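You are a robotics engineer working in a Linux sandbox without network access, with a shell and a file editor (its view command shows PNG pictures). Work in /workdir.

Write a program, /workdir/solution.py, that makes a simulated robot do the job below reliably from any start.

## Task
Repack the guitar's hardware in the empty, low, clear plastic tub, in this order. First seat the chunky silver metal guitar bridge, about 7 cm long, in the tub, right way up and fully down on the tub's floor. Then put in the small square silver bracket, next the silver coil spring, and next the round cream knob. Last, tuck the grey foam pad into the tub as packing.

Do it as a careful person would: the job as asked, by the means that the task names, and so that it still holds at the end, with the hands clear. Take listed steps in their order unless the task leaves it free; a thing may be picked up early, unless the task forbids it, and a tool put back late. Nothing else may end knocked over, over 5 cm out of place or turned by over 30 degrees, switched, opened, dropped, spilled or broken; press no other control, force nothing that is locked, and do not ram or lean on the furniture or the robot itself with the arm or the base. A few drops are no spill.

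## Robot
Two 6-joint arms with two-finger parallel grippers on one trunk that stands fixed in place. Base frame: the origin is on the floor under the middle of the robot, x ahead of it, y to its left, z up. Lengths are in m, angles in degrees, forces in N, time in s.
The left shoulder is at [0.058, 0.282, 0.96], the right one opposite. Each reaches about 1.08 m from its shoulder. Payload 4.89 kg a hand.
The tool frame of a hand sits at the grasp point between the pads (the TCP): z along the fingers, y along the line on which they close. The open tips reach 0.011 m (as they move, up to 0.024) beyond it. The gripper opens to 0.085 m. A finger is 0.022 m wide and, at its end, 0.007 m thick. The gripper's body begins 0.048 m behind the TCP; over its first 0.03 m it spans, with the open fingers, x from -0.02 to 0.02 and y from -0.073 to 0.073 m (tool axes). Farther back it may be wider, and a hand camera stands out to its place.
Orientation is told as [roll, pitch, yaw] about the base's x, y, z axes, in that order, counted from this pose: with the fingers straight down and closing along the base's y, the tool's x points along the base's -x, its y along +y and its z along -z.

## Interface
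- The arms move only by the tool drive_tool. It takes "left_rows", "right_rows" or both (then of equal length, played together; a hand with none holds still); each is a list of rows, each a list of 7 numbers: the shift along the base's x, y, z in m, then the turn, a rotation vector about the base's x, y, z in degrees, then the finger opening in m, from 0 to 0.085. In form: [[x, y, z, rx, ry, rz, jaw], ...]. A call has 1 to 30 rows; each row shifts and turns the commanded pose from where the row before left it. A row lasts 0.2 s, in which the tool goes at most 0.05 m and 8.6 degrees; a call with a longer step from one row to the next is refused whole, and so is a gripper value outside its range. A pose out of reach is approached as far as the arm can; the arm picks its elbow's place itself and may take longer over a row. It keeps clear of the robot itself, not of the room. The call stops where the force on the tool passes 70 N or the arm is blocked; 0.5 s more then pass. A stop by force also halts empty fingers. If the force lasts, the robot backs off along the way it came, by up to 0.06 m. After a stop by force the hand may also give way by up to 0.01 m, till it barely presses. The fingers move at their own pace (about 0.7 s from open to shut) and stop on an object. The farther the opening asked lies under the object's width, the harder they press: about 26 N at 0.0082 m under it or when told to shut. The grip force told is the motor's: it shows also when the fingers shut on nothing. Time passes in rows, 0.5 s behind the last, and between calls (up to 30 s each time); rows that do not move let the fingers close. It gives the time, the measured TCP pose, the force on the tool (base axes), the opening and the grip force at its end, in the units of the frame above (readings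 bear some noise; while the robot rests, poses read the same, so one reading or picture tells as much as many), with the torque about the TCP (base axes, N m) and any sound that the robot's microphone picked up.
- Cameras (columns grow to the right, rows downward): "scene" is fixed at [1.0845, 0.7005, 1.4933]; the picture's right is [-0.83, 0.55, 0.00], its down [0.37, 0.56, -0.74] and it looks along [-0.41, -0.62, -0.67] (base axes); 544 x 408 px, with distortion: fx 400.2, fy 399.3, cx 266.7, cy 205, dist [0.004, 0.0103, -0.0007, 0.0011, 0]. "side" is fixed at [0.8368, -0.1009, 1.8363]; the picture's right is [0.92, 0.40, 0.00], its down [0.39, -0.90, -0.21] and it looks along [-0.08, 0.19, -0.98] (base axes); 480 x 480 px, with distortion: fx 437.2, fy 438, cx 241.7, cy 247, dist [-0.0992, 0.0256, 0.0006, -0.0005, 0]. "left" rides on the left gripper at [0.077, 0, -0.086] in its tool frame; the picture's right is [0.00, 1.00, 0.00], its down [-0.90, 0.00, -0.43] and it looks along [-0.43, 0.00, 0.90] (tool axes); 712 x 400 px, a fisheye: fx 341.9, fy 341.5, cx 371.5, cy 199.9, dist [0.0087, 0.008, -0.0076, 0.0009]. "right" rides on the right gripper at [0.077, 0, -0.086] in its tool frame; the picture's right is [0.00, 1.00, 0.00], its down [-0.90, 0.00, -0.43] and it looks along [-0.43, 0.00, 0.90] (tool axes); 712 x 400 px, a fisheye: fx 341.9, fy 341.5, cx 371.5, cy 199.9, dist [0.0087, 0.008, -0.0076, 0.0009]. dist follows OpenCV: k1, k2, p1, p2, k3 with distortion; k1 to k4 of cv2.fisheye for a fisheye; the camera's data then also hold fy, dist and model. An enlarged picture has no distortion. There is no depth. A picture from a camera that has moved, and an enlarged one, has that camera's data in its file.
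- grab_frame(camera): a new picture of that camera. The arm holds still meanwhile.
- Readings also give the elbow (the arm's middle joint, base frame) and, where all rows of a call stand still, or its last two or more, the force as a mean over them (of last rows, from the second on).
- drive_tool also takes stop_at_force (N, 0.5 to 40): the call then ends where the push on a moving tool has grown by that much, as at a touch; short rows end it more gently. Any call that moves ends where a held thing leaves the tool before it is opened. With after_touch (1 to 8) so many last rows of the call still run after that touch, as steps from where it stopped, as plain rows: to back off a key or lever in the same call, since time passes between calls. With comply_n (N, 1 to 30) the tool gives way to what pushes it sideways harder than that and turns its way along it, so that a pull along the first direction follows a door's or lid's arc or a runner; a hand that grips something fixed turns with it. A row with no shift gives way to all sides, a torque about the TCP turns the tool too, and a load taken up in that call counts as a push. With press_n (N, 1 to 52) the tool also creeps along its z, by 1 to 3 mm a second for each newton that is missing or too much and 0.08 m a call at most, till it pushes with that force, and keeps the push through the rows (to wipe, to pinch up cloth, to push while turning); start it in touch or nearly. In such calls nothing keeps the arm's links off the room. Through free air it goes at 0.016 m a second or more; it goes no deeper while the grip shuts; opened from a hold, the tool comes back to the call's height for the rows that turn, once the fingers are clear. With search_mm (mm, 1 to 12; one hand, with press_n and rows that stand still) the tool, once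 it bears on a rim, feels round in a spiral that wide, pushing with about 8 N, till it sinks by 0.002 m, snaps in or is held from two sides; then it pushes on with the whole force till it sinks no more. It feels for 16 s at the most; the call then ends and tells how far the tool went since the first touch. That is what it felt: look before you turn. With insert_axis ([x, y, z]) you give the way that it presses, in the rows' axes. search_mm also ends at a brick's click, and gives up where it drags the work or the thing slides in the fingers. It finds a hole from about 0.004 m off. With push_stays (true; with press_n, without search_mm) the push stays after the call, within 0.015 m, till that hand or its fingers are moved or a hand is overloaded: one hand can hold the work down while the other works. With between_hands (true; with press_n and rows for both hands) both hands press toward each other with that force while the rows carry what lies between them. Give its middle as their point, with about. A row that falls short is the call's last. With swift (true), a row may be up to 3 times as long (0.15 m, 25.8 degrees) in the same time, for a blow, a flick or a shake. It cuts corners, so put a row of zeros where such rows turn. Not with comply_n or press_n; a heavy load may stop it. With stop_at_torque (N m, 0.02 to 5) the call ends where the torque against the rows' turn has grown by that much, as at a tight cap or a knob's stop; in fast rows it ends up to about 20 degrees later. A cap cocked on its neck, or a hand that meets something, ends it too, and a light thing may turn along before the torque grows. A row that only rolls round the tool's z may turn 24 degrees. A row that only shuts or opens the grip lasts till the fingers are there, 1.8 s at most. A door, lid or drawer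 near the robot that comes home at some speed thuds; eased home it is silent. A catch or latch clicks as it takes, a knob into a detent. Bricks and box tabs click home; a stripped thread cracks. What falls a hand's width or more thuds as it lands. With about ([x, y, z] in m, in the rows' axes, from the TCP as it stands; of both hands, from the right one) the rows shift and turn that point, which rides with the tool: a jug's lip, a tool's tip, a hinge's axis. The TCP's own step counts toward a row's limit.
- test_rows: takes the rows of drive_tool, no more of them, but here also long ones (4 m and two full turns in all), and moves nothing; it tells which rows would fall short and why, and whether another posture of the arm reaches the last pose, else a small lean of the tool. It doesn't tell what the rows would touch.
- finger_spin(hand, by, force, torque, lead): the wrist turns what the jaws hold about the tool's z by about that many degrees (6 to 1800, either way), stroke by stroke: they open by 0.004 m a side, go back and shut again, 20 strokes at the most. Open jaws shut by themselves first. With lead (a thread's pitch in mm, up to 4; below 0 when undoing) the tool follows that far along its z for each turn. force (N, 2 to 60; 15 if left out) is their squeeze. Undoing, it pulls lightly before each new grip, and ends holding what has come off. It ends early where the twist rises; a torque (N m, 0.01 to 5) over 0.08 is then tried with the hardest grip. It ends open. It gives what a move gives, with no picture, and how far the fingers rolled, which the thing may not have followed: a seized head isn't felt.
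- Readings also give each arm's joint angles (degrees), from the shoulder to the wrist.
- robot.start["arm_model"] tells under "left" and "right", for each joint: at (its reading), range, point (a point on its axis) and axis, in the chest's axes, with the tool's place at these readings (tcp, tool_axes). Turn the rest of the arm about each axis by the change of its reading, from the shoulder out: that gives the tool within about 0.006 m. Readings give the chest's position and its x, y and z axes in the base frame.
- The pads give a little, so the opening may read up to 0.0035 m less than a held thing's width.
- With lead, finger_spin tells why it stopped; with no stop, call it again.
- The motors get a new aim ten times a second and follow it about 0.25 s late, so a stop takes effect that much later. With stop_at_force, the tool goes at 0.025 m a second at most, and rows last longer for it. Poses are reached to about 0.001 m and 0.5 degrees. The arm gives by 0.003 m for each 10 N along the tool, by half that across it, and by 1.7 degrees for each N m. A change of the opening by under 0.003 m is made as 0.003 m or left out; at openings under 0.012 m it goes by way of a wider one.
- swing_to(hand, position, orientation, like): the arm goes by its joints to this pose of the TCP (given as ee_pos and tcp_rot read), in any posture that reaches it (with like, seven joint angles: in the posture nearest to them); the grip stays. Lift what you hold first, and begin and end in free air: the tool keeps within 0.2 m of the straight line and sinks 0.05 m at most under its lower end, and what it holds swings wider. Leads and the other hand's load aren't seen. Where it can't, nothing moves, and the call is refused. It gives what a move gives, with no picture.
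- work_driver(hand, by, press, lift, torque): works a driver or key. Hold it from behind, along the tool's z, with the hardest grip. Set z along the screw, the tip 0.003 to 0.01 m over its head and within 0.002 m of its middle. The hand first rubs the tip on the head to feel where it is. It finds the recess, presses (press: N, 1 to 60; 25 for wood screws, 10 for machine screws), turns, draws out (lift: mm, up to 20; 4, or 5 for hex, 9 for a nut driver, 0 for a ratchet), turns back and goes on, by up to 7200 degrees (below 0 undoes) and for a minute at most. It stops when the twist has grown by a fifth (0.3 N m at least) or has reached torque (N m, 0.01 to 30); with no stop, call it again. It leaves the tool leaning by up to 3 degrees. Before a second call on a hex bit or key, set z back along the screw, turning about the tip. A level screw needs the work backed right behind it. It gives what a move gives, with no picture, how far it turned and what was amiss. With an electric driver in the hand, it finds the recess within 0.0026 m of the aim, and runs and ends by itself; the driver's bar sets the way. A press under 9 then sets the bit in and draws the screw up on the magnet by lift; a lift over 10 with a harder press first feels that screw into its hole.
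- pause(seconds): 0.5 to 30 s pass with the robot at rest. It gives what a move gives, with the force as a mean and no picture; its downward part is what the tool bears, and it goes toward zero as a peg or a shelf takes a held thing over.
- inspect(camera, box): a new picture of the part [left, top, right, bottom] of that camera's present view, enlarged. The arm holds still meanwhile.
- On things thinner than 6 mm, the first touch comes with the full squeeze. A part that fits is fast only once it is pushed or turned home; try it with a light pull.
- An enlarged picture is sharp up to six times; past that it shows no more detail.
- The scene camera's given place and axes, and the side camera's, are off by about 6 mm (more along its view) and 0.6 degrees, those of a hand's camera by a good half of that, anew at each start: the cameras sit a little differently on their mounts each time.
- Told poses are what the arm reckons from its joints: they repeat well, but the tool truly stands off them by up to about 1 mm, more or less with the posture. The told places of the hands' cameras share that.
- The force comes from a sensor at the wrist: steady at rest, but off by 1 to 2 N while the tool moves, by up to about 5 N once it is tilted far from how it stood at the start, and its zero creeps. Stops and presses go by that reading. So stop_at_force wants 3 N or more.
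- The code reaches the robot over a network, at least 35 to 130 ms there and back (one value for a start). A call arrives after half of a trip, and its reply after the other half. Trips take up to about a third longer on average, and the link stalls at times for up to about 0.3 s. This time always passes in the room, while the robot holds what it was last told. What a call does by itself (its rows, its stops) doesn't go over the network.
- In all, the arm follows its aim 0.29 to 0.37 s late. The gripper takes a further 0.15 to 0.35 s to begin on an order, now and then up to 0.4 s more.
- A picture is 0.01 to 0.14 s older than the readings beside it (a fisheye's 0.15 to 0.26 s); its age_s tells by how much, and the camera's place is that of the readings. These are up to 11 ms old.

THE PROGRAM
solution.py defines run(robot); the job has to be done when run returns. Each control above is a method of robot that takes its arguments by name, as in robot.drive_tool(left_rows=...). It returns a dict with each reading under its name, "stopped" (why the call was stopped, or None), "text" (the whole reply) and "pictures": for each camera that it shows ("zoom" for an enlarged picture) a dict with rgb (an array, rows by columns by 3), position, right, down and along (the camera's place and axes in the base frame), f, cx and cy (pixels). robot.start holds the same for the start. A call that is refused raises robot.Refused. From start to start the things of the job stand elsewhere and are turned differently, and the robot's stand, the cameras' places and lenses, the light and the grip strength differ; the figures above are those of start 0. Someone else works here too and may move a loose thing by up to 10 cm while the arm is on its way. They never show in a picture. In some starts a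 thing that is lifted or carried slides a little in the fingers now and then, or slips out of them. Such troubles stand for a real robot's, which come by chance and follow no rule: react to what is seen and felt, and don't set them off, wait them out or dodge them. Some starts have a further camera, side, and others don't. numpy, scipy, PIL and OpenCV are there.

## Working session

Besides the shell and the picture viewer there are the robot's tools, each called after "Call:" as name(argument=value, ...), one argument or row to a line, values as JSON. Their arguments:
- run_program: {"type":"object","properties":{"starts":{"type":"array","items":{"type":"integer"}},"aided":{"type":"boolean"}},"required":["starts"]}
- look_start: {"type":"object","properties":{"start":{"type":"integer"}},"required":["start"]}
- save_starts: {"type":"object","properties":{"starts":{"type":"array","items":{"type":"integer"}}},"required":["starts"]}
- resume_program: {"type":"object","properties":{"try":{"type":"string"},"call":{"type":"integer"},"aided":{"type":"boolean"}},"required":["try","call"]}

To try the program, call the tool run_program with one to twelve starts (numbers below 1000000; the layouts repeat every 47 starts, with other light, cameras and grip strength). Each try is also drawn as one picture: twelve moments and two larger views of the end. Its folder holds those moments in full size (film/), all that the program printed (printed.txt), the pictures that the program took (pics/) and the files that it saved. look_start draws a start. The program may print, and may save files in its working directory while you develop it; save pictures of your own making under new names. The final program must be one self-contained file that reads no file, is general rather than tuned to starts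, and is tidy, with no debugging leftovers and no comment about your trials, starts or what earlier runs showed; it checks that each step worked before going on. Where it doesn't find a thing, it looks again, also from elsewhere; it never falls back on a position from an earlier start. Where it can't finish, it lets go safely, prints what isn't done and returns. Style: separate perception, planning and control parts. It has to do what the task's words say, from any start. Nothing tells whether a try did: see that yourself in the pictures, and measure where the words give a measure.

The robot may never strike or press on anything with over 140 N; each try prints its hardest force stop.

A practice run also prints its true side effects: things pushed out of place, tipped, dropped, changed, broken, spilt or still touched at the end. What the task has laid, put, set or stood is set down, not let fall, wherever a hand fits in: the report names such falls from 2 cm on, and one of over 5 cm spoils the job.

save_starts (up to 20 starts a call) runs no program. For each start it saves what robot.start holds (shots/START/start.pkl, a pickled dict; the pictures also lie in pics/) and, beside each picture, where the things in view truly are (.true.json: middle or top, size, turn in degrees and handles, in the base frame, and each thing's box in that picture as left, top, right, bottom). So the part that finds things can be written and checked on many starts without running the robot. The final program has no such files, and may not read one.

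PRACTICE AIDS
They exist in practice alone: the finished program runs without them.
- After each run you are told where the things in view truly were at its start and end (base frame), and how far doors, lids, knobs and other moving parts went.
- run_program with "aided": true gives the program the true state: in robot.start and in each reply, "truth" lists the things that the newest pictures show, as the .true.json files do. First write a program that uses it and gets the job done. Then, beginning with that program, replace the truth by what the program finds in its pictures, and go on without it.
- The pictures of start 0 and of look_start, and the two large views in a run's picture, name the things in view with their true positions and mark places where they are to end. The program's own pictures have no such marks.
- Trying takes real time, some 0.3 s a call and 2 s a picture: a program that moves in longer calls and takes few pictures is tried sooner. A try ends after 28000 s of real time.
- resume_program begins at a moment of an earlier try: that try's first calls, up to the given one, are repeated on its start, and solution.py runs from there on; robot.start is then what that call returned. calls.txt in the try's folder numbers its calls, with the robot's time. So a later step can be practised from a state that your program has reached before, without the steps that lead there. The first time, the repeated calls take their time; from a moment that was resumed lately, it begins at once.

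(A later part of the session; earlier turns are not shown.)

Call:
run_program(
  starts=[34,40,17,14,41,6],
  aided=true,
)

```text
start 34: the program ran to its end; ended at 197 s after 90 calls; force stops 0; side effects: none; picture: runs/009_start34/film.png
truly, at the start (base frame, m): guitar bridge middle [0.793, -0.171, 0.811], turned -88.0 degrees; clear hardware tub top [1.024, -0.08, 0.803], turned 101.0 degrees; jack bracket middle [0.818, -0.252, 0.802], turned 174.0 degrees; clear hardware tub middle [1.024, -0.08, 0.824], turned 97.0 degrees; tremolo spring middle [0.965, -0.26, 0.804], turned -112.0 degrees; control knob middle [0.818, 0.143, 0.806], turned -66.0 degrees; grey foam cleaning pad middle [1.03, 0.151, 0.814]
truly, at the end (base frame, m): guitar bridge middle [1.023, -0.078, 0.815], turned -108.0 degrees; clear hardware tub top [1.024, -0.079, 0.803], turned 101.0 degrees; jack bracket middle [1.008, -0.094, 0.818], turned 175.0 degrees; clear hardware tub middle [1.024, -0.079, 0.824], turned 97.0 degrees; tremolo spring middle [1.029, -0.094, 0.821], turned -108.0 degrees; control knob middle [1.005, -0.112, 0.822], turned -26.0 degrees; grey foam cleaning pad middle [1.016, -0.069, 0.834]
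truly, parts that move: control plate tone knob turns from 0 (shut) to 300 (open) degrees: 0 at the start, 0 to 0 on the way, 0 at the end; control plate volume knob turns from 0 (shut) to 300 (open) degrees: 0 at the start, 0 to 0 on the way, 0 at the end; ink pad lid turns from 0 (shut) to 115 (open) degrees: -0 at the start, -0 to -0 on the way, -0 at the end; third tuning peg turns from 0 (shut) to 360 (open) degrees: 0 at the start, 0 to 0 on the way, 0 at the end; second tuning peg turns from 0 (shut) to 360 (open) degrees: 0 at the start, 0 to 0 on the way, 0 at the end; first tuning peg turns from 0 (shut) to 360 (open) degrees: 0 at the start, 0 to 0 on the way, 0 at the end; third string post turns from 0 (shut) to 360 (open) degrees: 0 at the start, 0 to 0 on the way, 0 at the end; sixth string post turns from 0 (shut) to 360 (open) degrees: -0 at the start, -0 to -0 on the way, -0 at the end
real 538

start 40: the program ran to its end; ended at 175 s after 79 calls; force stops 0; side effects: pad is still touched; picture: runs/009_start40/film.png
truly, at the start (base frame, m): guitar bridge middle [0.968, -0.081, 0.811], turned 167.0 degrees; clear hardware tub top [0.995, 0.047, 0.803], turned -176.0 degrees; jack bracket middle [0.903, -0.299, 0.802], turned -132.0 degrees; clear hardware tub middle [0.995, 0.047, 0.824], turned -180.0 degrees; tremolo spring middle [0.972, 0.31, 0.804], turned -75.0 degrees; control knob middle [0.829, 0.313, 0.806], turned -8.0 degrees; grey foam cleaning pad middle [0.803, 0.093, 0.814]
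truly, at the end (base frame, m): guitar bridge middle [0.994, 0.044, 0.815], turned -177.0 degrees; clear hardware tub top [0.994, 0.046, 0.803], turned -174.0 degrees; jack bracket middle [0.966, 0.045, 0.818], turned -177.0 degrees; clear hardware tub middle [0.994, 0.046, 0.824], turned -178.0 degrees; tremolo spring middle [0.99, 0.07, 0.808], turned -6.0 degrees; control knob middle [0.962, 0.047, 0.825], turned -13.0 degrees; grey foam cleaning pad middle [0.489, 0.417, 0.99]
truly, parts that move: control plate tone knob turns from 0 (shut) to 300 (open) degrees: 0 at the start, 0 to 0 on the way, 0 at the end; control plate volume knob turns from 0 (shut) to 300 (open) degrees: 0 at the start, 0 to 0 on the way, 0 at the end; third tuning peg turns from 0 (shut) to 360 (open) degrees: 0 at the start, 0 to 0 on the way, 0 at the end; second tuning peg turns from 0 (shut) to 360 (open) degrees: 0 at the start, 0 to 0 on the way, 0 at the end; sixth tuning peg turns from 0 (shut) to 360 (open) degrees: -0 at the start, -0 to -0 on the way, -0 at the end; ink pad lid turns from 0 (shut) to 115 (open) degrees: -0 at the start, -0 to -0 on the way, -0 at the end; first tuning peg turns from 0 (shut) to 360 (open) degrees: 0 at the start, 0 to 0 on the way, 0 at the end; fifth tuning peg turns from 0 (shut) to 360 (open) degrees: -0 at the start, -0 to -0 on the way, -0 at the end
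real 446

start 17: the program ran to its end; ended at 160 s after 76 calls; force stops 0; side effects: pad is still touched; picture: runs/009_start17/film.png
truly, at the start (base frame, m): guitar bridge middle [0.836, -0.212, 0.811], turned -151.0 degrees; clear hardware tub top [0.998, -0.084, 0.803], turned 47.0 degrees; jack bracket middle [0.879, -0.281, 0.802], turned -66.0 degrees; clear hardware tub middle [0.998, -0.084, 0.824], turned 43.0 degrees; tremolo spring middle [0.89, -0.094, 0.804], turned -72.0 degrees; control knob middle [0.77, -0.067, 0.806], turned -156.0 degrees; grey foam cleaning pad middle [0.822, -0.003, 0.814]
truly, at the end (base frame, m): guitar bridge middle [1.0, -0.091, 0.815], turned -131.0 degrees; clear hardware tub top [0.997, -0.086, 0.803], turned 48.0 degrees; jack bracket middle [0.976, -0.108, 0.818], turned 45.0 degrees; clear hardware tub middle [0.997, -0.086, 0.824], turned 44.0 degrees; tremolo spring middle [0.971, -0.078, 0.808], turned 43.0 degrees; control knob middle [0.976, -0.11, 0.826], turned -136.0 degrees; grey foam cleaning pad middle [0.494, -0.421, 0.996]
truly, parts that move: third tuning peg turns from 0 (shut) to 360 (open) degrees: 0 at the start, 0 to 0 on the way, 0 at the end; control plate tone knob turns from 0 (shut) to 300 (open) degrees: 0 at the start, 0 to 0 on the way, 0 at the end; ink pad lid turns from 0 (shut) to 115 (open) degrees: -0 at the start, -0 to -0 on the way, -0 at the end; second tuning peg turns from 0 (shut) to 360 (open) degrees: 0 at the start, 0 to 0 on the way, 0 at the end; first tuning peg turns from 0 (shut) to 360 (open) degrees: 0 at the start, 0 to 0 on the way, 0 at the end; sixth tuning peg turns from 0 (shut) to 360 (open) degrees: -0 at the start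, -0 to -0 on the way, -0 at the end
real 448

start 14: the program ran to its end; ended at 205 s after 99 calls; force stops 0; side effects: none; picture: runs/009_start14/film.png
truly, at the start (base frame, m): guitar bridge middle [0.775, -0.092, 0.811], turned 25.0 degrees; clear hardware tub top [0.953, 0.016, 0.803], turned -48.0 degrees; jack bracket middle [0.929, -0.088, 0.802], turned 60.0 degrees; clear hardware tub middle [0.953, 0.016, 0.824], turned -52.0 degrees; tremolo spring middle [0.954, 0.195, 0.804], turned 83.0 degrees; control knob middle [0.929, 0.261, 0.806], turned -125.0 degrees; grey foam cleaning pad middle [0.847, 0.324, 0.814]
truly, at the end (base frame, m): guitar bridge middle [0.955, 0.019, 0.815], turned -56.0 degrees; clear hardware tub top [0.953, 0.016, 0.803], turned -48.0 degrees; jack bracket middle [0.934, 0.038, 0.818], turned -54.0 degrees; clear hardware tub middle [0.953, 0.016, 0.824], turned -52.0 degrees; tremolo spring middle [0.934, 0.004, 0.808], turned 118.0 degrees; control knob middle [0.935, 0.04, 0.826], turned -173.0 degrees; grey foam cleaning pad middle [0.958, 0.004, 0.832]
truly, parts that move: third tuning peg turns from 0 (shut) to 360 (open) degrees: 0 at the start, 0 to 0 on the way, 0 at the end; second tuning peg turns from 0 (shut) to 360 (open) degrees: 0 at the start, 0 to 0 on the way, 0 at the end; first tuning peg turns from 0 (shut) to 360 (open) degrees: 0 at the start, 0 to 0 on the way, 0 at the end; control plate tone knob turns from 0 (shut) to 300 (open) degrees: 0 at the start, 0 to 0 on the way, 0 at the end; sixth tuning peg turns from 0 (shut) to 360 (open) degrees: -0 at the start, -0 to -0 on the way, -0 at the end; fifth tuning peg turns from 0 (shut) to 360 (open) degrees: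 -0 at the start, -0 to -0 on the way, -0 at the end; fourth tuning peg turns from 0 (shut) to 360 (open) degrees: -0 at the start, -0 to -0 on the way, -0 at the end
real 489

start 41: the program ran to its end; ended at 154 s after 78 calls; force stops 0; side effects: pad is still touched; picture: runs/009_start41/film.png
truly, at the start (base frame, m): guitar bridge middle [0.893, -0.134, 0.811], turned -35.0 degrees; clear hardware tub top [0.95, 0.007, 0.803], turned 44.0 degrees; jack bracket middle [0.905, 0.103, 0.802], turned 145.0 degrees; clear hardware tub middle [0.95, 0.007, 0.824], turned 40.0 degrees; tremolo spring middle [0.852, 0.014, 0.804], turned -128.0 degrees; control knob middle [0.927, 0.223, 0.806], turned 43.0 degrees; grey foam cleaning pad middle [0.803, 0.383, 0.814]; nine volt battery middle [0.815, -0.17, 0.808], turned -90.0 degrees
truly, at the end (base frame, m): guitar bridge middle [0.951, 0.007, 0.815], turned 40.0 degrees; clear hardware tub top [0.95, 0.007, 0.803], turned 45.0 degrees; jack bracket middle [0.939, -0.012, 0.819], turned -170.0 degrees; clear hardware tub middle [0.95, 0.007, 0.824], turned 41.0 degrees; tremolo spring middle [0.932, 0.029, 0.808], turned -140.0 degrees; control knob middle [0.926, -0.015, 0.827], turned 68.0 degrees; grey foam cleaning pad middle [0.491, 0.418, 0.996]
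truly, parts that move: control plate tone knob turns from 0 (shut) to 300 (open) degrees: 0 at the start, 0 to 0 on the way, 0 at the end; control plate volume knob turns from 0 (shut) to 300 (open) degrees: 0 at the start, 0 to 0 on the way, 0 at the end; third tuning peg turns from 0 (shut) to 360 (open) degrees: 0 at the start, 0 to 0 on the way, 0 at the end; second tuning peg turns from 0 (shut) to 360 (open) degrees: 0 at the start, 0 to 0 on the way, 0 at the end; sixth string post turns from 0 (shut) to 360 (open) degrees: -0 at the start, -0 to -0 on the way, -0 at the end; first tuning peg turns from 0 (shut) to 360 (open) degrees: 0 at the start, 0 to 0 on the way, 0 at the end; sixth tuning peg turns from 0 (shut) to 360 (open) degrees: -0 at the start, -0 to -0 on the way, -0 at the end; fifth tuning peg turns from 0 (shut) to 360 (open) degrees: -0 at the start, -0 to -0 on the way, -0 at the end
real 432

start 6: the program ran to its end; ended at 158 s after 76 calls; force stops 0; side effects: pad is still touched; picture: runs/009_start6/film.png
truly, at the start (base frame, m): guitar bridge middle [0.764, 0.007, 0.811], turned 96.0 degrees; clear hardware tub top [0.978, 0.107, 0.803], turned 108.0 degrees; jack bracket middle [0.835, -0.018, 0.802], turned -147.0 degrees; clear hardware tub middle [0.978, 0.107, 0.824], turned 104.0 degrees; tremolo spring middle [0.827, 0.265, 0.804], turned 66.0 degrees; control knob middle [0.801, 0.083, 0.806], turned 82.0 degrees; grey foam cleaning pad middle [0.87, 0.451, 0.814]; nine volt battery middle [0.865, -0.217, 0.808], turned -90.0 degrees
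truly, at the end (base frame, m): guitar bridge middle [0.978, 0.108, 0.815], turned 110.0 degrees; clear hardware tub top [0.978, 0.108, 0.803], turned 108.0 degrees; jack bracket middle [0.978, 0.129, 0.819], turned 140.0 degrees; clear hardware tub middle [0.978, 0.108, 0.824], turned 104.0 degrees; tremolo spring middle [0.954, 0.099, 0.808], turned 111.0 degrees; control knob middle [0.964, 0.137, 0.826], turned 16.0 degrees; grey foam cleaning pad middle [0.493, 0.419, 0.995]
truly, parts that move: third tuning peg turns from 0 (shut) to 360 (open) degrees: 0 at the start, 0 to 0 on the way, 0 at the end; second tuning peg turns from 0 (shut) to 360 (open) degrees: 0 at the start, 0 to 0 on the way, 0 at the end; first tuning peg turns from 0 (shut) to 360 (open) degrees: 0 at the start, 0 to 0 on the way, 0 at the end; sixth tuning peg turns from 0 (shut) to 360 (open) degrees: -0 at the start, -0 to -0 on the way, -0 at the end; fifth tuning peg turns from 0 (shut) to 360 (open) degrees: -0 at the start, -0 to -0 on the way, -0 at the end; fourth tuning peg turns from 0 (shut) to 360 (open) degrees: -0 at the start, -0 to -0 on the way, -0 at the end
real 438
```

```bash
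cd /workdir; for d in runs/009_*; do echo == $d; sed -e "s/'name': '[a-z ]*', //; s/'size': [^]]*], //; s/'corners': .*]], //" $d/trace.txt | tr -d "'{}" | awk '/^[a-z]/{printf "\n%s",$0; next}{printf ";%s",$0}' | sed 's/   */ /g; s/short/s/g; s/foot_top_z/z/; s/centre: [^]]*],//'; echo; done
```

```text
== runs/009_start14

bridge; direct left 0.034 25 0.0021 6.2; s -0.0001; TROUBLE the bridge slipped out [21, 6]; direct left 0.034 25 0.0021 6.1; s 0.0003; down -0.0002 [0.6, 0.2, -2.2] 0.034; truth  yaw: -52.0, tilt: 0, z: [0.804, 0.825]; in tub [-0.8 0.6 4.2] 0
bracket; direct right 0.021 25 0.0 8.8; s -0.0005; TROUBLE the fingers missed the bracket [58, 75]; direct left 0.021 20 0.0 5.5; s -0.0006; down -0.001 [0.3, 0.6, 1.7] 0.0207; truth  yaw: -53.0, tilt: 6, z: [0.815, 0.821]; in tub [-28.9 -2.8 16.2] -1
spring; direct left 0.04 25 0.0138 16.9; s -0.0005; down -0.0001 [0.1, -0.9, 0.0] 0.04; truth  yaw: 118.0, tilt: 22, z: [0.802, 0.813]; in tub [ -2.2 -22.4 4. ] 170
knob; direct left 0.0235 15 0.002 6.1; s 0.0001; down 0.0007 [-0.3, 0.2, 1.1] 0.0237; truth  yaw: -173.0, tilt: 6, z: [0.818, 0.833]; in tub [-30. 0.6 20. ] -121
pad; direct left 0.035 30 0.002 7.0; s 0.0002; down 0.0004 [0.0, 0.8, -0.1] 0.0223; truth  top_z: 0.845; in tub [12.5 -3.4 18. ] 178
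== runs/009_start17

bridge; direct right 0.034 25 0.0021 7.5; s -0.0003; down 0.0013 [-0.4, -0.4, 0.8] 0.034; truth  yaw: -137.0, tilt: 0, z: [0.804, 0.825]; in tub [-0.7 -0.7 4.2] -180
bracket; direct right 0.021 20 0.0 6.2; s 0.0002; down -0.0001 [0.1, -0.5, 3.4] 0.0208; truth  yaw: 43.0, tilt: 7, z: [0.815, 0.821]; in tub [-29.8 3.2 16.2] 0
spring; direct right 0.008 25 0.0166 21.0; s 0.0001; down -0.0001 [0.3, -0.2, 0.4] 0.0084; truth  yaw: 43.0, tilt: 22, z: [0.802, 0.813]; in tub [-11.7 23.8 4. ] -1
knob; direct right 0.0235 20 0.002 5.9; s -0.001; down -0.0001 [-0.1, -0.1, 2.1] 0.0228; truth  yaw: -136.0, tilt: 7, z: [0.818, 0.833]; in tub [-31.8 -2.7 20. ] 180
pad; direct right 0.035 30 0.002 5.8; s -0.0001; down 0.0004 [-0.8, -0.9, 1.0] 0.0228; truth  top_z: 0.88; in tub [10.6 2.3 52. ] -179
== runs/009_start34

bridge; direct right 0.002 35 0.0032 30.5; s 0.0002; down 0.0035 [-0.7, -0.5, 0.1] 0.0027; truth  yaw: -108.0, tilt: 0, z: [0.804, 0.825]; in tub [0.1 1. 4.2] 155
bracket; direct right 0.021 30 0.0 9.0; s 0.0007; down 0.0001 [-2.0, -2.3, 3.3] 0.0207; truth  yaw: 177.0, tilt: 0, z: [0.817, 0.821]; in tub [-14.1 16.8 17.2] 80
spring; direct right 0.008 20 0.0078 24.3; s 0.0009; down -0.0004 [-1.6, -2.3, 0.9] 0.0084; truth  yaw: -107.0, tilt: 23, z: [0.816, 0.827]; in tub [-14.5 -3.3 17. ] 156
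knob; direct right 0.0235 35 0.0166 13.9; s 0.0006; down -0.0001 [-0.6, -1.0, 0.1] 0.0237; truth  yaw: -23.0, tilt: 34, z: [0.811, 0.837]; in tub [-30.8 19.9 18. ] -120
pad; relay left 0.056 30 [0.84 0. ] 12.6; s 0.0004; down -0.0005 [-1.7, 0.4, 3.9] 0.0435; direct right 0.035 40 0.008 13.1; s 0.0012; down 0.0004 [-0.9, -1.3, 1.2] 0.0225; truth  top_z: 0.851; in tub [10.9 6.7 20. ] 141
== runs/009_start40

bridge; direct left 0.034 35 0.0064 12.2; s 0.0004; down 0.0 [0.7, 0.3, 1.4] 0.0339; truth  yaw: 180.0, tilt: 0, z: [0.804, 0.825]; in tub [0. 0. 4.2] 0
bracket; direct right 0.021 40 0.0072 9.9; s 0.0003; down 0.0007 [0.1, 0.7, 0.4] 0.0209; truth  yaw: 180.0, tilt: 6, z: [0.815, 0.821]; in tub [27. -2. 16.2] 0
spring; direct left 0.008 40 0.0166 21.6; s -0.0004; down -0.0009 [0.2, 0.7, 2.9] 0.0084; truth  yaw: -7.0, tilt: 22, z: [0.802, 0.813]; in tub [ 4. -25. 4.] 173
knob; direct left 0.0235 25 0.0035 5.8; s -0.0005; down 0.0001 [0.5, 0.6, 1.7] 0.0235; truth  yaw: -13.0, tilt: 6, z: [0.818, 0.833]; in tub [30.9 -2.1 19. ] 165
pad; direct left 0.035 35 0.002 6.4; s -0.0009; down -0.0 [0.4, 0.8, 3.1] 0.0229; truth  top_z: 0.891; in tub [-8.1 -2.7 48. ] -1
== runs/009_start41

bridge; direct right 0.034 20 0.0004 5.9; s -0.0005; down 0.0003 [0.2, 0.7, 1.2] 0.0341; truth  yaw: 40.0, tilt: 0, z: [0.804, 0.825]; in tub [ 0.8 -0.6 4.2] 0
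bracket; direct left 0.021 30 0.0002 8.6; s -0.001; down -0.0014 [3.6, -1.3, -0.9] 0.0208; truth  yaw: -170.0, tilt: 0, z: [0.817, 0.821]; in tub [-20. -6.7 17.2] 150
spring; direct left 0.04 25 0.0156 13.4; s -0.0009; down -0.0002 [1.6, -0.9, 1.2] 0.04; truth  yaw: -141.0, tilt: 68, z: [0.802, 0.813]; in tub [ 0.4 28.4 4. ] 179
knob; direct left 0.0235 35 0.0118 9.2; s 0.0004; down -0.0001 [4.4, -2.0, -1.5] 0.0236; truth  yaw: 68.0, tilt: 15, z: [0.817, 0.837]; in tub [-32.5 -0.9 21. ] 27
pad; direct left 0.035 35 0.0043 12.0; s -0.0003; down -0.0003 [5.1, -2.1, -1.1] 0.022; truth  top_z: 0.892; in tub [12.4 -5.5 56. ] 178
== runs/009_start6

bridge; direct left 0.034 25 0.0009 10.4; s -0.0; down 0.0004 [-0.1, 0.1, 0.6] 0.0338; truth  yaw: 110.0, tilt: 0, z: [0.804, 0.825]; in tub [-0. 0. 4.2] 6
bracket; direct left 0.021 20 0.0003 7.5; s 0.0006; down -0.0002 [0.0, 0.5, 1.6] 0.0209; truth  yaw: 140.0, tilt: 0, z: [0.817, 0.821]; in tub [19.4 -4.8 17.2] 36
spring; direct left 0.04 20 0.0152 13.6; s 0.0003; down 0.0018 [-0.6, 0.7, 4.4] 0.0399; truth  yaw: 111.0, tilt: 22, z: [0.802, 0.813]; in tub [-2.9 25.5 4. ] 7
knob; direct left 0.0235 25 0.0068 7.2; s 0.0006; down 0.0003 [-0.1, -0.2, 1.1] 0.0239; truth  yaw: 18.0, tilt: 23, z: [0.814, 0.838]; in tub [32. 4.4 20. ] -86
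pad; direct left 0.035 35 0.003 6.9; s 0.0006; down 0.0001 [-0.2, 0.5, 1.3] 0.0228; truth  top_z: 0.884; in tub [-12.9 -6.1 53. ] 7
```

```bash
cd /workdir; ls; ls dev src runs; cat src/10_base.py
```

```text
dev
pics
runs
shots
solution.py
src
start0
view
dev:
aided_eyes.py
common.py
explore_head.py
load.py
logview.py
meas.py
plantest.py
quiet.py
reach.py
sheet.py
sum2.py
tools_summary.py

runs:
004_start0
005_start0
006_start0
007_start0
008_start0
008_start1
009_start14
009_start17
009_start34
009_start40
009_start41
009_start6

src:
10_base.py
30_plan.py
40_control.py
50_job.py
"""Repack the guitar's hardware in the clear tub: bridge, bracket, spring, knob, foam pad.

Parts: shapes and geometry, perception, planning, control, and the job that ties them together.
Lengths are in metres and angles in degrees. A pose is a 4 x 4 matrix; most helpers also take stacks.
"""
from dataclasses import dataclass, replace
from itertools import product

import cv2
import numpy as np
from scipy import ndimage, optimize
from scipy.spatial.transform import Rotation

# ======================================================================================
# Shapes and geometry
# ======================================================================================

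MM = 0.001
BENCH_Z = 0.80
ORDER = ("bridge", "bracket", "spring", "knob", "pad")

# A thing's frame lies in the middle of its underside, x along its length, z up.
SIZE = {
    "tub": (102 * MM, 88 * MM, 48 * MM),
    "bridge": (72 * MM, 34 * MM, 21.5 * MM),
    "bracket": (24 * MM, 21 * MM, 3.5 * MM),
    "spring": (40 * MM, 8 * MM, 8 * MM),
    "knob": (23.5 * MM, 23.5 * MM, 12 * MM),
    "pad": (56 * MM, 35 * MM, 28 * MM),
}
TUB_FLOOR = 3 * MM                       # height of the tub's floor over the bench
TUB_INSIDE = (79.4 * MM, 65.4 * MM)      # at the floor
TUB_CORNER = 14 * MM                     # radius of the floor's corners
TUB_TAPER = 0.186                        # outward lean of the walls
BLOCK = (66 * MM, 26 * MM, 11 * MM)      # the block on which the bridge stands
PLATE_TOP = 13.5 * MM                    # the bridge's plate lies on the block
LIP_Y, LIP_THICKNESS = 16 * MM, 2 * MM   # the lip stands on the plate's +y edge


@dataclass
class Thing:
    name: str
    pose: np.ndarray
    size: tuple
    score: float = 1.0

    @property
    def place(self):
        return self.pose[:3, 3]

    @property
    def middle(self):
        return move_points(self.pose, [0, 0, self.size[2] / 2])


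def shift(x=0.0, y=0.0, z=0.0):
    x, y, z = np.broadcast_arrays(x, y, z)
    pose = np.tile(np.eye(4), x.shape + (1, 1))
    pose[..., :3, 3] = np.stack([x, y, z], -1)
    return pose


def turn(axis, degrees):
    angle = np.radians(degrees)
    i, j = {"x": (1, 2), "y": (2, 0), "z": (0, 1)}[axis]
    pose = np.tile(np.eye(4), np.shape(angle) + (1, 1))
    pose[..., i, i] = pose[..., j, j] = np.cos(angle)
    pose[..., j, i], pose[..., i, j] = np.sin(angle), -np.sin(angle)
    return pose


def nudge(offset, rotation):
    """The pose that shifts by an offset and turns by a rotation vector."""
    pose = shift(*offset)
    pose[:3, :3] = Rotation.from_rotvec(rotation, degrees=True).as_matrix()
    return pose


def step_between(a, b):
    """Shift and rotation vector, in base axes, that lead from pose a to pose b."""
    return b[:3, 3] - a[:3, 3], Rotation.from_matrix(b[:3, :3] @ a[:3, :3].T).as_rotvec(degrees=True)


def is_near(a, b, distance, degrees):
    offset, rotation = step_between(a, b)
    return np.linalg.norm(offset) < distance and np.linalg.norm(rotation) < degrees


def move_points(pose, points):
    points = np.asarray(points, float)
    if points.ndim == 1:
        return pose[..., :3, :3] @ points + pose[..., :3, 3]
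    return points @ np.swapaxes(pose[..., :3, :3], -1, -2) + pose[..., None, :3, 3]


def yaw_of(pose):
    return np.degrees(np.arctan2(pose[..., 1, 0], pose[..., 0, 0]))


def tilt_of(pose):
    return np.degrees(np.arccos(np.clip(pose[..., 2, 2], -1, 1)))


def outside_by(x, y, length, width, radius=0.0):
    """Signed distance from a rounded rectangle that lies round the origin."""
    dx, dy = np.abs(x) - length / 2 + radius, np.abs(y) - width / 2 + radius
    return np.hypot(np.maximum(dx, 0), np.maximum(dy, 0)) + np.minimum(np.maximum(dx, dy), 0) - radius


def polyline(corners, spacing):
    """Points along the straight pieces between the corners."""
    corners = np.asarray(corners, float)
    pieces = [np.linspace(a, b, int(np.linalg.norm(b - a) / spacing) + 1, endpoint=False)
              for a, b in zip(corners, corners[1:])]
    return np.vstack(pieces + [corners[-1:]])


def rounded_rectangle(length, width, radius, z, spacing):
    """Points on a level rounded rectangle, anticlockwise, the first repeated at the end."""
    corners = []
    for quarter, (sx, sy) in enumerate(((1, 1), (-1, 1), (-1, -1), (1, -1))):
        angles = (quarter + np.linspace(0, 1, int(1.6 * radius / spacing) + 2)) * np.pi / 2
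        corners += [(sx * (length / 2 - radius) + radius * np.cos(a),
                     sy * (width / 2 - radius) + radius * np.sin(a), z) for a in angles]
    points = polyline(corners + corners[:1], spacing)
    return points[np.r_[True, np.linalg.norm(np.diff(points, axis=0), axis=1) > 1e-7]]


def tip_reach(opening):
    """How far the finger tips stand beyond the TCP: they swing on links as they close."""
    return np.sqrt(0.0575 ** 2 - (opening / 2 - 0.0057) ** 2) - 0.033


def is_in_tub(point, tub):
    x, y, z = move_points(np.linalg.inv(tub.pose), point)
    return outside_by(x, y, *TUB_INSIDE, TUB_CORNER) < TUB_TAPER * (z - TUB_FLOOR) and z < tub.size[2]
```

```bash
cd /workdir; cat src/30_plan.py
```

```text
# ======================================================================================
# Planning
# ======================================================================================

SIDE = {"left": 1, "right": -1}
FINGERS_DOWN = np.diag([-1.0, 1.0, -1.0, 1.0])
ARM_BASE = np.array([0.06, 0.42, 0.96])  # the left arm's; the right one mirrors it
ARM_OFFSET, WRIST_LINK, HAND_LENGTH = 0.134, 0.1, 0.242
MAX_STRETCH, EASY_STRETCH = 0.810, 0.795  # from the shoulder to the first wrist joint
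MAX_ROLL = 160
HOVER = 0.06                             # about how far over a grip or a release the hand pauses to look
CARRY_Z = BENCH_Z + SIZE["tub"][2] + 8 * MM   # what is held stays this high: just over the rim
TRAVEL_Z = BENCH_Z + SIZE["tub"][2] + 18 * MM  # and the empty hand this high
LEANS = np.arange(-40, 41, 5)            # of the tool about its closing line
RELAY_COST = 14


def wrist_of(hand, tool):
    """The arm's stretch, and the direction of its last link, with the tool at a pose."""
    axis = tool[..., :3, 2]
    wrist = tool[..., :3, 3] - HAND_LENGTH * axis - ARM_BASE * [1, SIDE[hand], 1]
    radius = np.hypot(wrist[..., 0], wrist[..., 1])
    heading = np.arctan2(wrist[..., 1], wrist[..., 0]) + SIDE[hand] * np.arcsin(ARM_OFFSET / radius)
    across = np.stack([-np.sin(heading), np.cos(heading), 0 * heading], -1)
    link = np.cross(axis, across)
    link /= np.linalg.norm(link, axis=-1, keepdims=True)
    return np.linalg.norm(wrist - WRIST_LINK * link + SIDE[hand] * ARM_OFFSET * across, axis=-1), link


def roll_of(hand, tool):
    """The angle of the arm's last joint."""
    _, link = wrist_of(hand, tool)
    return np.degrees(np.arctan2(-np.sum(tool[..., :3, 1] * link, -1), -np.sum(tool[..., :3, 0] * link, -1)))


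def tool_pose(hand, position, axis, roll):
    """The tool's pose from its position, the direction of its fingers and the last joint's angle."""
    tool = shift(*position)
    tool[:3, 2] = axis / np.linalg.norm(axis)
    tool[:3, 0] = -wrist_of(hand, tool)[1]
    tool[:3, 1] = np.cross(tool[:3, 2], tool[:3, 0])
    return tool @ turn("z", -roll)


def reach_cost(hand, tool):
    """Infinite where the arm cannot work at this pose and hover over it."""
    stretch = np.maximum(wrist_of(hand, tool)[0], wrist_of(hand, shift(z=HOVER) @ tool)[0])
    roll = np.abs(roll_of(hand, tool))
    cost = np.maximum(stretch - EASY_STRETCH, 0) / (10 * MM) + roll / 180
    return np.where((stretch < MAX_STRETCH) & (roll < MAX_ROLL), cost, np.inf)


def gripper_points(opening):
    """Points on the gripper's edges, in the tool frame: whatever it meets, one of them meets too."""
    half, tip = opening / 2 / MM, tip_reach(opening) / MM
    pad = [(11, 0, 37), (11, 0, 0), (11, 7.5, 0), (11, 7.5, 37)]
    back = [(7.5, 12, 6), (7.5, 14.3, 10), (7.5, 14.5, 37), (9, 23, 42), (13, 31, 46), (13, 35, 52)]
    lines = [pad, back, [(13.5, 0, 42), (13.5, 12, 42)]]
    lines += [[(0, y, s), (x, y, s)] for x, y, s in (pad[1], pad[2], back[0], back[1], back[4])]
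    finger = np.vstack([polyline([(x, half + y, tip - s) for x, y, s in line], 4) for line in lines])
    links = np.vstack([polyline([(13, half + 35, tip - 52), (13, 70, -72)], 6),
                       polyline([(19, half + 6, tip - 60), (20, 25, -48), (20, 0, -48)], 8)])
    quarter = np.vstack([finger, links])
    boxes = [(x, y, z) for y in (-16, 0, 16) for x, z in ((65, -93), (86, -83), (100, -108), (-55, -82))]
    return np.vstack([quarter * [sx, sy, 1] for sx in (1, -1) for sy in (1, -1)] + [boxes]) * MM


def underside_points(thing):
    """Points on the edges with which a thing would meet what lies below it, in its own frame."""
    length, width, height = thing.size
    rings = {
        "bridge": [(*BLOCK[:2], 0, 0), (length, width, 0, BLOCK[2])],
        "spring": [(length, 0.1 * MM, 0, 0), (length, width, 0, height / 2)],
        "knob": [(0.76 * length, 0.76 * width, 0.38 * width, 0), (length, width, width / 2, 0.75 * height)],
    }.get(thing.name, [(length, width, 0, 0), (length / 2, width / 2, 0, 0)])
    return np.vstack([rounded_rectangle(*ring, 5 * MM) for ring in rings])


class Relief:
    """Heights of the known things over a piece of the bench, each grown sideways by a margin."""

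    def __init__(self, things, around, radius, margin, cell=MM):
        self.corner, self.cell = np.asarray(around[:2]) - radius, cell
        steps = np.arange(0, 2 * radius, cell)
        grid = np.stack(np.meshgrid(steps, steps, indexing="ij"), -1) + self.corner
        self.heights = np.full(grid.shape[:2], BENCH_Z)
        for thing in things:
            if np.abs(thing.place[:2] - around[:2]).max() < radius + thing.size[0]:
                x, y = np.moveaxis((grid - thing.place[:2]) @ turn("z", yaw_of(thing.pose))[:2, :2], -1, 0)
                self.heights = np.maximum(self.heights, thing.place[2] + self._top(thing, x, y, margin))

    @staticmethod
    def _top(thing, x, y, margin):
        length, width, top = thing.size
        radius = {"tub": 18 * MM, "knob": width / 2}.get(thing.name, 0)
        if thing.name == "tub":
            up_the_wall = np.maximum(outside_by(x, y, *TUB_INSIDE, TUB_CORNER) + margin, 0) / TUB_TAPER
            top = np.minimum(TUB_FLOOR + up_the_wall, top)
        elif thing.name == "bridge":
            top = np.where(y > LIP_Y - LIP_THICKNESS / 2 - margin, top, PLATE_TOP)
        return np.where(outside_by(x, y, length, width, radius) < margin, top, -1.0)

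    def lift(self, poses, points):
        """How far each pose must rise for its points to clear everything; below zero, how far it may sink."""
        lifts = np.empty(len(poses))
        for i in range(0, len(poses), 1000):
            world = move_points(poses[i:i + 1000], points)
            cells = np.clip(np.rint((world[..., :2] - self.corner) / self.cell), 0, len(self.heights) - 1).astype(int)
            lifts[i:i + 1000] = (self.heights[cells[..., 0], cells[..., 1]] - world[..., 2]).max(-1)
        return lifts


@dataclass
class Grip:
    """A way to hold a thing."""
    tool: np.ndarray       # the tool's pose in the thing's frame
    width: float
    side: float            # yaw of the closing line from the thing's y
    lean: float
    tips: float            # height of the lowest finger corner over the thing's underside
    cost: float


@dataclass
class Pick:
    hand: str
    thing: Thing
    grip: Grip
    tool: np.ndarray
    opening: float
    cost: float


@dataclass
class Drop:
    """Where the tool lets go, where the thing then comes to rest, and how far it falls."""
    tool: np.ndarray
    rest: np.ndarray
    fall: float
    cost: float


def release_opening(grip):
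    return max(grip.width + 5 * MM, 13 * MM)


def grips_for(thing):
    length, width, height = thing.size
    # Each face pair: closing yaw, width, y of its middle, heights that the pads touch, tip height, cost.
    faces = {
        "bridge": [(side, width, 0, (BLOCK[2], PLATE_TOP), tips, cost)
                   for side in (0, 180) for tips, cost in ((6 * MM, 0), (8.5 * MM, 1))],
        "bracket": [(0, width, 0, (0, height), 0.6 * MM, 0), (90, length, 0, (0, height), 0.6 * MM, 0.5)],
        "spring": [(0, width, 0, (3 * MM, 5 * MM), 0.6 * MM, 0), (90, length, 0, (2 * MM, 6 * MM), 0.6 * MM, 3)],
        "knob": [(0, width, 0, (0.6 * height, height), 3 * MM, 0)],
        "pad": [(0, width, 0, (0, height), height - 17 * MM, 0), (90, length, 0, (0, height), height - 17 * MM, 6)],
    }[thing.name]
    if thing.name == "bridge":
        faces += [(side, LIP_THICKNESS, LIP_Y, (PLATE_TOP, height), PLATE_TOP + 0.6 * MM, 12) for side in (0, 180)]
    grips = []
    for (side, gap, y, (low, high), tips, cost), lean in product(faces, LEANS):
        leaning = turn("y", -lean) @ FINGERS_DOWN
        pad = np.array([(x, 0, tip_reach(gap) - s) for x in np.linspace(-11, 11, 45) * MM for s in np.arange(60) * MM / 2])
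        pad = move_points(leaning, pad)
        rise = tips - (6 * MM * np.sin(np.radians(abs(lean))) if thing.name == "bridge" and gap == width else 0) - pad[:, 2].min()
        touching = pad[(pad[:, 2] + rise > low) & (pad[:, 2] + rise < high)]
        tool = shift(y=y) @ turn("z", side) @ shift(-touching[:, 0].mean(), 0, rise) @ leaning
        thin = high - tips < 6 * MM
        grips.append(Grip(tool, gap, side, lean, rise + pad[:, 2].min(), cost + abs(lean) / (6 if thin else 10)))
    return grips


def plan_picks(thing, others):
    """For each hand and grip, the best way to take the thing from where it lies."""
    spins = {"bridge": [0], "knob": range(0, 360, 15)}.get(thing.name, [0, 180])
    poses = thing.pose @ turn("z", np.array(spins))
    reliefs = [Relief(others, thing.place, 0.16, margin) for margin in (MM, 6 * MM)]
    picks = []
    for grip in grips_for(thing):
        tools = poses @ grip.tool
        options = []
        for spare, price in ((14 * MM, 0), (8 * MM, 2)):
            opening = max(grip.width + spare, 14 * MM)
            tight, roomy = (relief.lift(tools, gripper_points(opening)) > 0 for relief in reliefs)
            options.append((opening, price + 30 * tight + 3 * roomy))
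        for hand in SIDE:
            costs = np.array([cost for _, cost in options]) + reach_cost(hand, tools) + grip.cost
            option, spin = np.unravel_index(costs.argmin(), costs.shape)
            if np.isfinite(costs.min()):
                picks.append(Pick(hand, replace(thing, pose=poses[spin]), grip, tools[spin], options[option][0], costs.min()))
    return picks


def seats_in_tub(name, tub, bridge, end):
    """Resting poses in the tub, with their costs.

    The bridge stands in the middle. The bracket and the knob lie on one end of its plate, the spring
    beside it, and the pad on the rest of the plate, where it stays under the rim.
    """
    if name == "bridge":
        frame = tub.pose @ shift(z=TUB_FLOOR)
        rows = [(0, y, 0, half + yaw, abs(yaw) / 8 + abs(y) / 3)
                for y in (-6, -3, 0, 3, 6) for half in (0, 180) for yaw in range(-24, 25, 6)]
    else:
        frame, plate = bridge.pose, PLATE_TOP / MM
        if name == "bracket":
            rows = [(end * x, y, plate, yaw, (27 - x) / 4 + abs((yaw + 45) % 90 - 45) / 30)
                    for x in (27, 24, 20, 10) for y in (-2, -7) for yaw in range(0, 360, 15)]
        elif name == "spring":
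            rows = [(x, y, 0, half + yaw, abs(x) / 20 + abs(yaw) / 15 + (23 - abs(y)) / 2)
                    for x in (-12, 0, 12) for y in (-23, -21, 21, 23) for half in (0, 180) for yaw in (-8, 0, 8)]
            rows += [(x, y, plate, half + yaw, 14 + abs(yaw) / 15 + (9 - y) / 6)
                     for x in (-12, 0, 12) for y in (9, 3, -3) for half in (0, 180) for yaw in (-15, 0, 15)]
        elif name == "knob":
            rows = [(end * x, y, plate, yaw, (31 - x) / 1.2 + abs(y + 2) / 8)
                    for x in (31, 29, 26, 22, 10) for y in (-2, -8) for yaw in range(0, 360, 15)]
        else:
            rows = [(-end * x, y, plate, half + yaw, (12 - x) / 2 + abs(y + 4) / 2 + abs(yaw) / 8)
                    for x in (12, 9, 5, 0) for y in (-7, -4, -1) for half in (0, 180) for yaw in (-16, -8, 0, 8, 16)]
    x, y, z, yaw, cost = np.array(rows, float).T
    return frame @ shift(x * MM, y * MM, z * MM) @ turn("z", yaw), cost


class Seating:
    """Finds the best way to set a held thing down on one of some seats."""

    def __init__(self, thing, seats, costs, others, tips=(0,)):
        self.thing, self.seats, self.costs, self.tips = thing, seats, costs, np.array(tips)
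        around = seats[:, :3, 3].mean(0)
        radius = np.abs(seats[:, :2, 3] - around[:2]).max() + 0.12
        self.tight, self.roomy = (Relief(others, around, radius, margin) for margin in (0.5 * MM, 3 * MM))

    def best(self, hand, grip, limit=np.inf):
        """The cheapest drop with this hand and grip, or None if there is none under the limit."""
        seat, tip = (index.ravel() for index in np.indices((len(self.seats), len(self.tips))))
        middle = shift(z=self.thing.size[2] / 2)
        tipped = middle @ turn("z", grip.side) @ turn("x", self.tips) @ turn("z", -grip.side) @ np.linalg.inv(middle)
        held = self.seats[seat] @ tipped[tip]
        cost = self.costs[seat] + np.abs(self.tips[tip]) / (8 if self.thing.name == "spring" and grip.side == 0 else 3)
        keep = np.flatnonzero(cost + reach_cost(hand, held @ grip.tool) < limit)
        if not len(keep):
            return None
        seat, held, cost = seat[keep], held[keep], cost[keep]
        own = underside_points(self.thing)
        points = np.vstack([own, move_points(grip.tool, gripper_points(release_opening(grip)))])
        fall, roomy_fall = (np.maximum(relief.lift(held, points), 0) for relief in (self.tight, self.roomy))
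        tools = shift(z=fall) @ held @ grip.tool
        per_mm = 1.0 if self.thing.name == "bridge" else 0.35
        cost = cost + reach_cost(hand, tools) + (per_mm * fall + 0.25 * (roomy_fall - fall)) / MM
        cost += np.maximum(fall - 16 * MM, 0) / (0.4 * MM)
        i = cost.argmin()
        return Drop(tools[i], self.seats[seat[i]], fall[i], cost[i]) if cost[i] < limit else None


def tub_seating(thing, tub, packed, end):
    seats, costs = seats_in_tub(thing.name, tub, packed.get("bridge"), end)
    return Seating(thing, seats, costs, [tub, *packed.values()], tips=(0, -5, 5, -10, 10, -16, 16, -24, 24))


def best_transfer(picks, seating, limit=np.inf):
    """The cheapest pair of a pick and a drop: (pick, drop, cost), or None."""
    best = None
    for pick in sorted(picks, key=lambda pick: pick.cost):
        drop = seating.best(pick.hand, pick.grip, limit - pick.cost) if pick.cost < limit else None
        if drop:
            limit = pick.cost + drop.cost
            best = pick, drop, limit
    return best


def best_drop_anyhow(thing, seating):
    """The cheapest transfer if the thing could be taken with either hand and any grip."""
    return best_transfer([Pick(hand, thing, grip, grip.tool, 0, grip.cost) for hand in SIDE for grip in grips_for(thing)], seating)


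def lifted_to(tool, points, height):
    """The tool moved up or down until the lowest of the points, given in its frame, is at this height."""
    return shift(z=height - move_points(tool, points)[:, 2].min()) @ tool


def within_reach(hand, tool):
    """The pose itself, or else leaned outward until the arm reaches it."""
    position, axis, roll = tool[:3, 3], tool[:3, 2], roll_of(hand, tool)
    outward = np.append(position[:2] - ARM_BASE[:2] * [1, SIDE[hand]], 0)
    for push in np.arange(0, 1.2, 0.03):
        tool = tool_pose(hand, position, axis + push * outward / np.linalg.norm(outward), roll)
        if wrist_of(hand, tool)[0] < MAX_STRETCH + 2 * MM:
            break
    return tool


def plan_route(hand, start, goal, points, height):
    """Poses that lead up, across and down, with the points over a height and the wrist within its range."""
    rolls = roll_of(hand, start), roll_of(hand, goal)
    offset, rotation = step_between(start, goal)
    count = int(max(np.linalg.norm(offset) / 0.03, abs(rolls[1] - rolls[0]) / 7, np.linalg.norm(rotation) / 7)) + 2
    route = []
    for t in np.linspace(0, 1, count):
        tool = tool_pose(hand, start[:3, 3] + t * offset, (1 - t) * start[:3, 2] + t * goal[:3, 2],
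                         (1 - t) * rolls[0] + t * rolls[1])
        for _ in range(2):
            tool = within_reach(hand, max(tool, lifted_to(tool, points, height), key=lambda pose: pose[2, 3]))
        route.append(tool)
    return route + [goal]


def relay_seating(thing, hand, others, bare, toward):
    """Seats on bare bench from which the given hand takes the thing with ease."""
    x, y = (a.ravel() for a in np.meshgrid(np.arange(0.6, 1.0, 0.015), np.arange(-0.3, 0.3, 0.015)))
    room = bare.room_at(x, y)
    for other in others:
        room = np.minimum(room, np.hypot(x - other.place[0], y - other.place[1]) - other.size[0] * 0.55)
    upright = shift(x, y, BENCH_Z + 0.08) @ FINGERS_DOWN
    strain = sum(np.maximum(wrist_of(h, upright)[0] - EASY_STRETCH, 0) * (2 if h == hand else 1) for h in SIDE)
    cost = strain / (20 * MM) + np.maximum(thing.size[0] / 2 + 0.05 - room, 0) / (4 * MM)
    cost += np.hypot(x - toward[0], y - toward[1]) / 0.1 + np.hypot(x - thing.place[0], y - thing.place[1]) / 0.2
    spots = np.argsort(cost)[:8]
    spot, yaw = (a.ravel() for a in np.meshgrid(spots, np.arange(0, 360, 15)))
    # Lengthwise away from the other arm, it can be gripped with a lean toward that arm.
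    base = ARM_BASE * [1, SIDE[hand], 1]
    askew = np.abs(np.sin(np.radians(yaw) - np.arctan2(y[spot] - base[1], x[spot] - base[0])))
    return Seating(thing, shift(x[spot], y[spot], BENCH_Z) @ turn("z", yaw), cost[spot] + 2 * askew, others)
```

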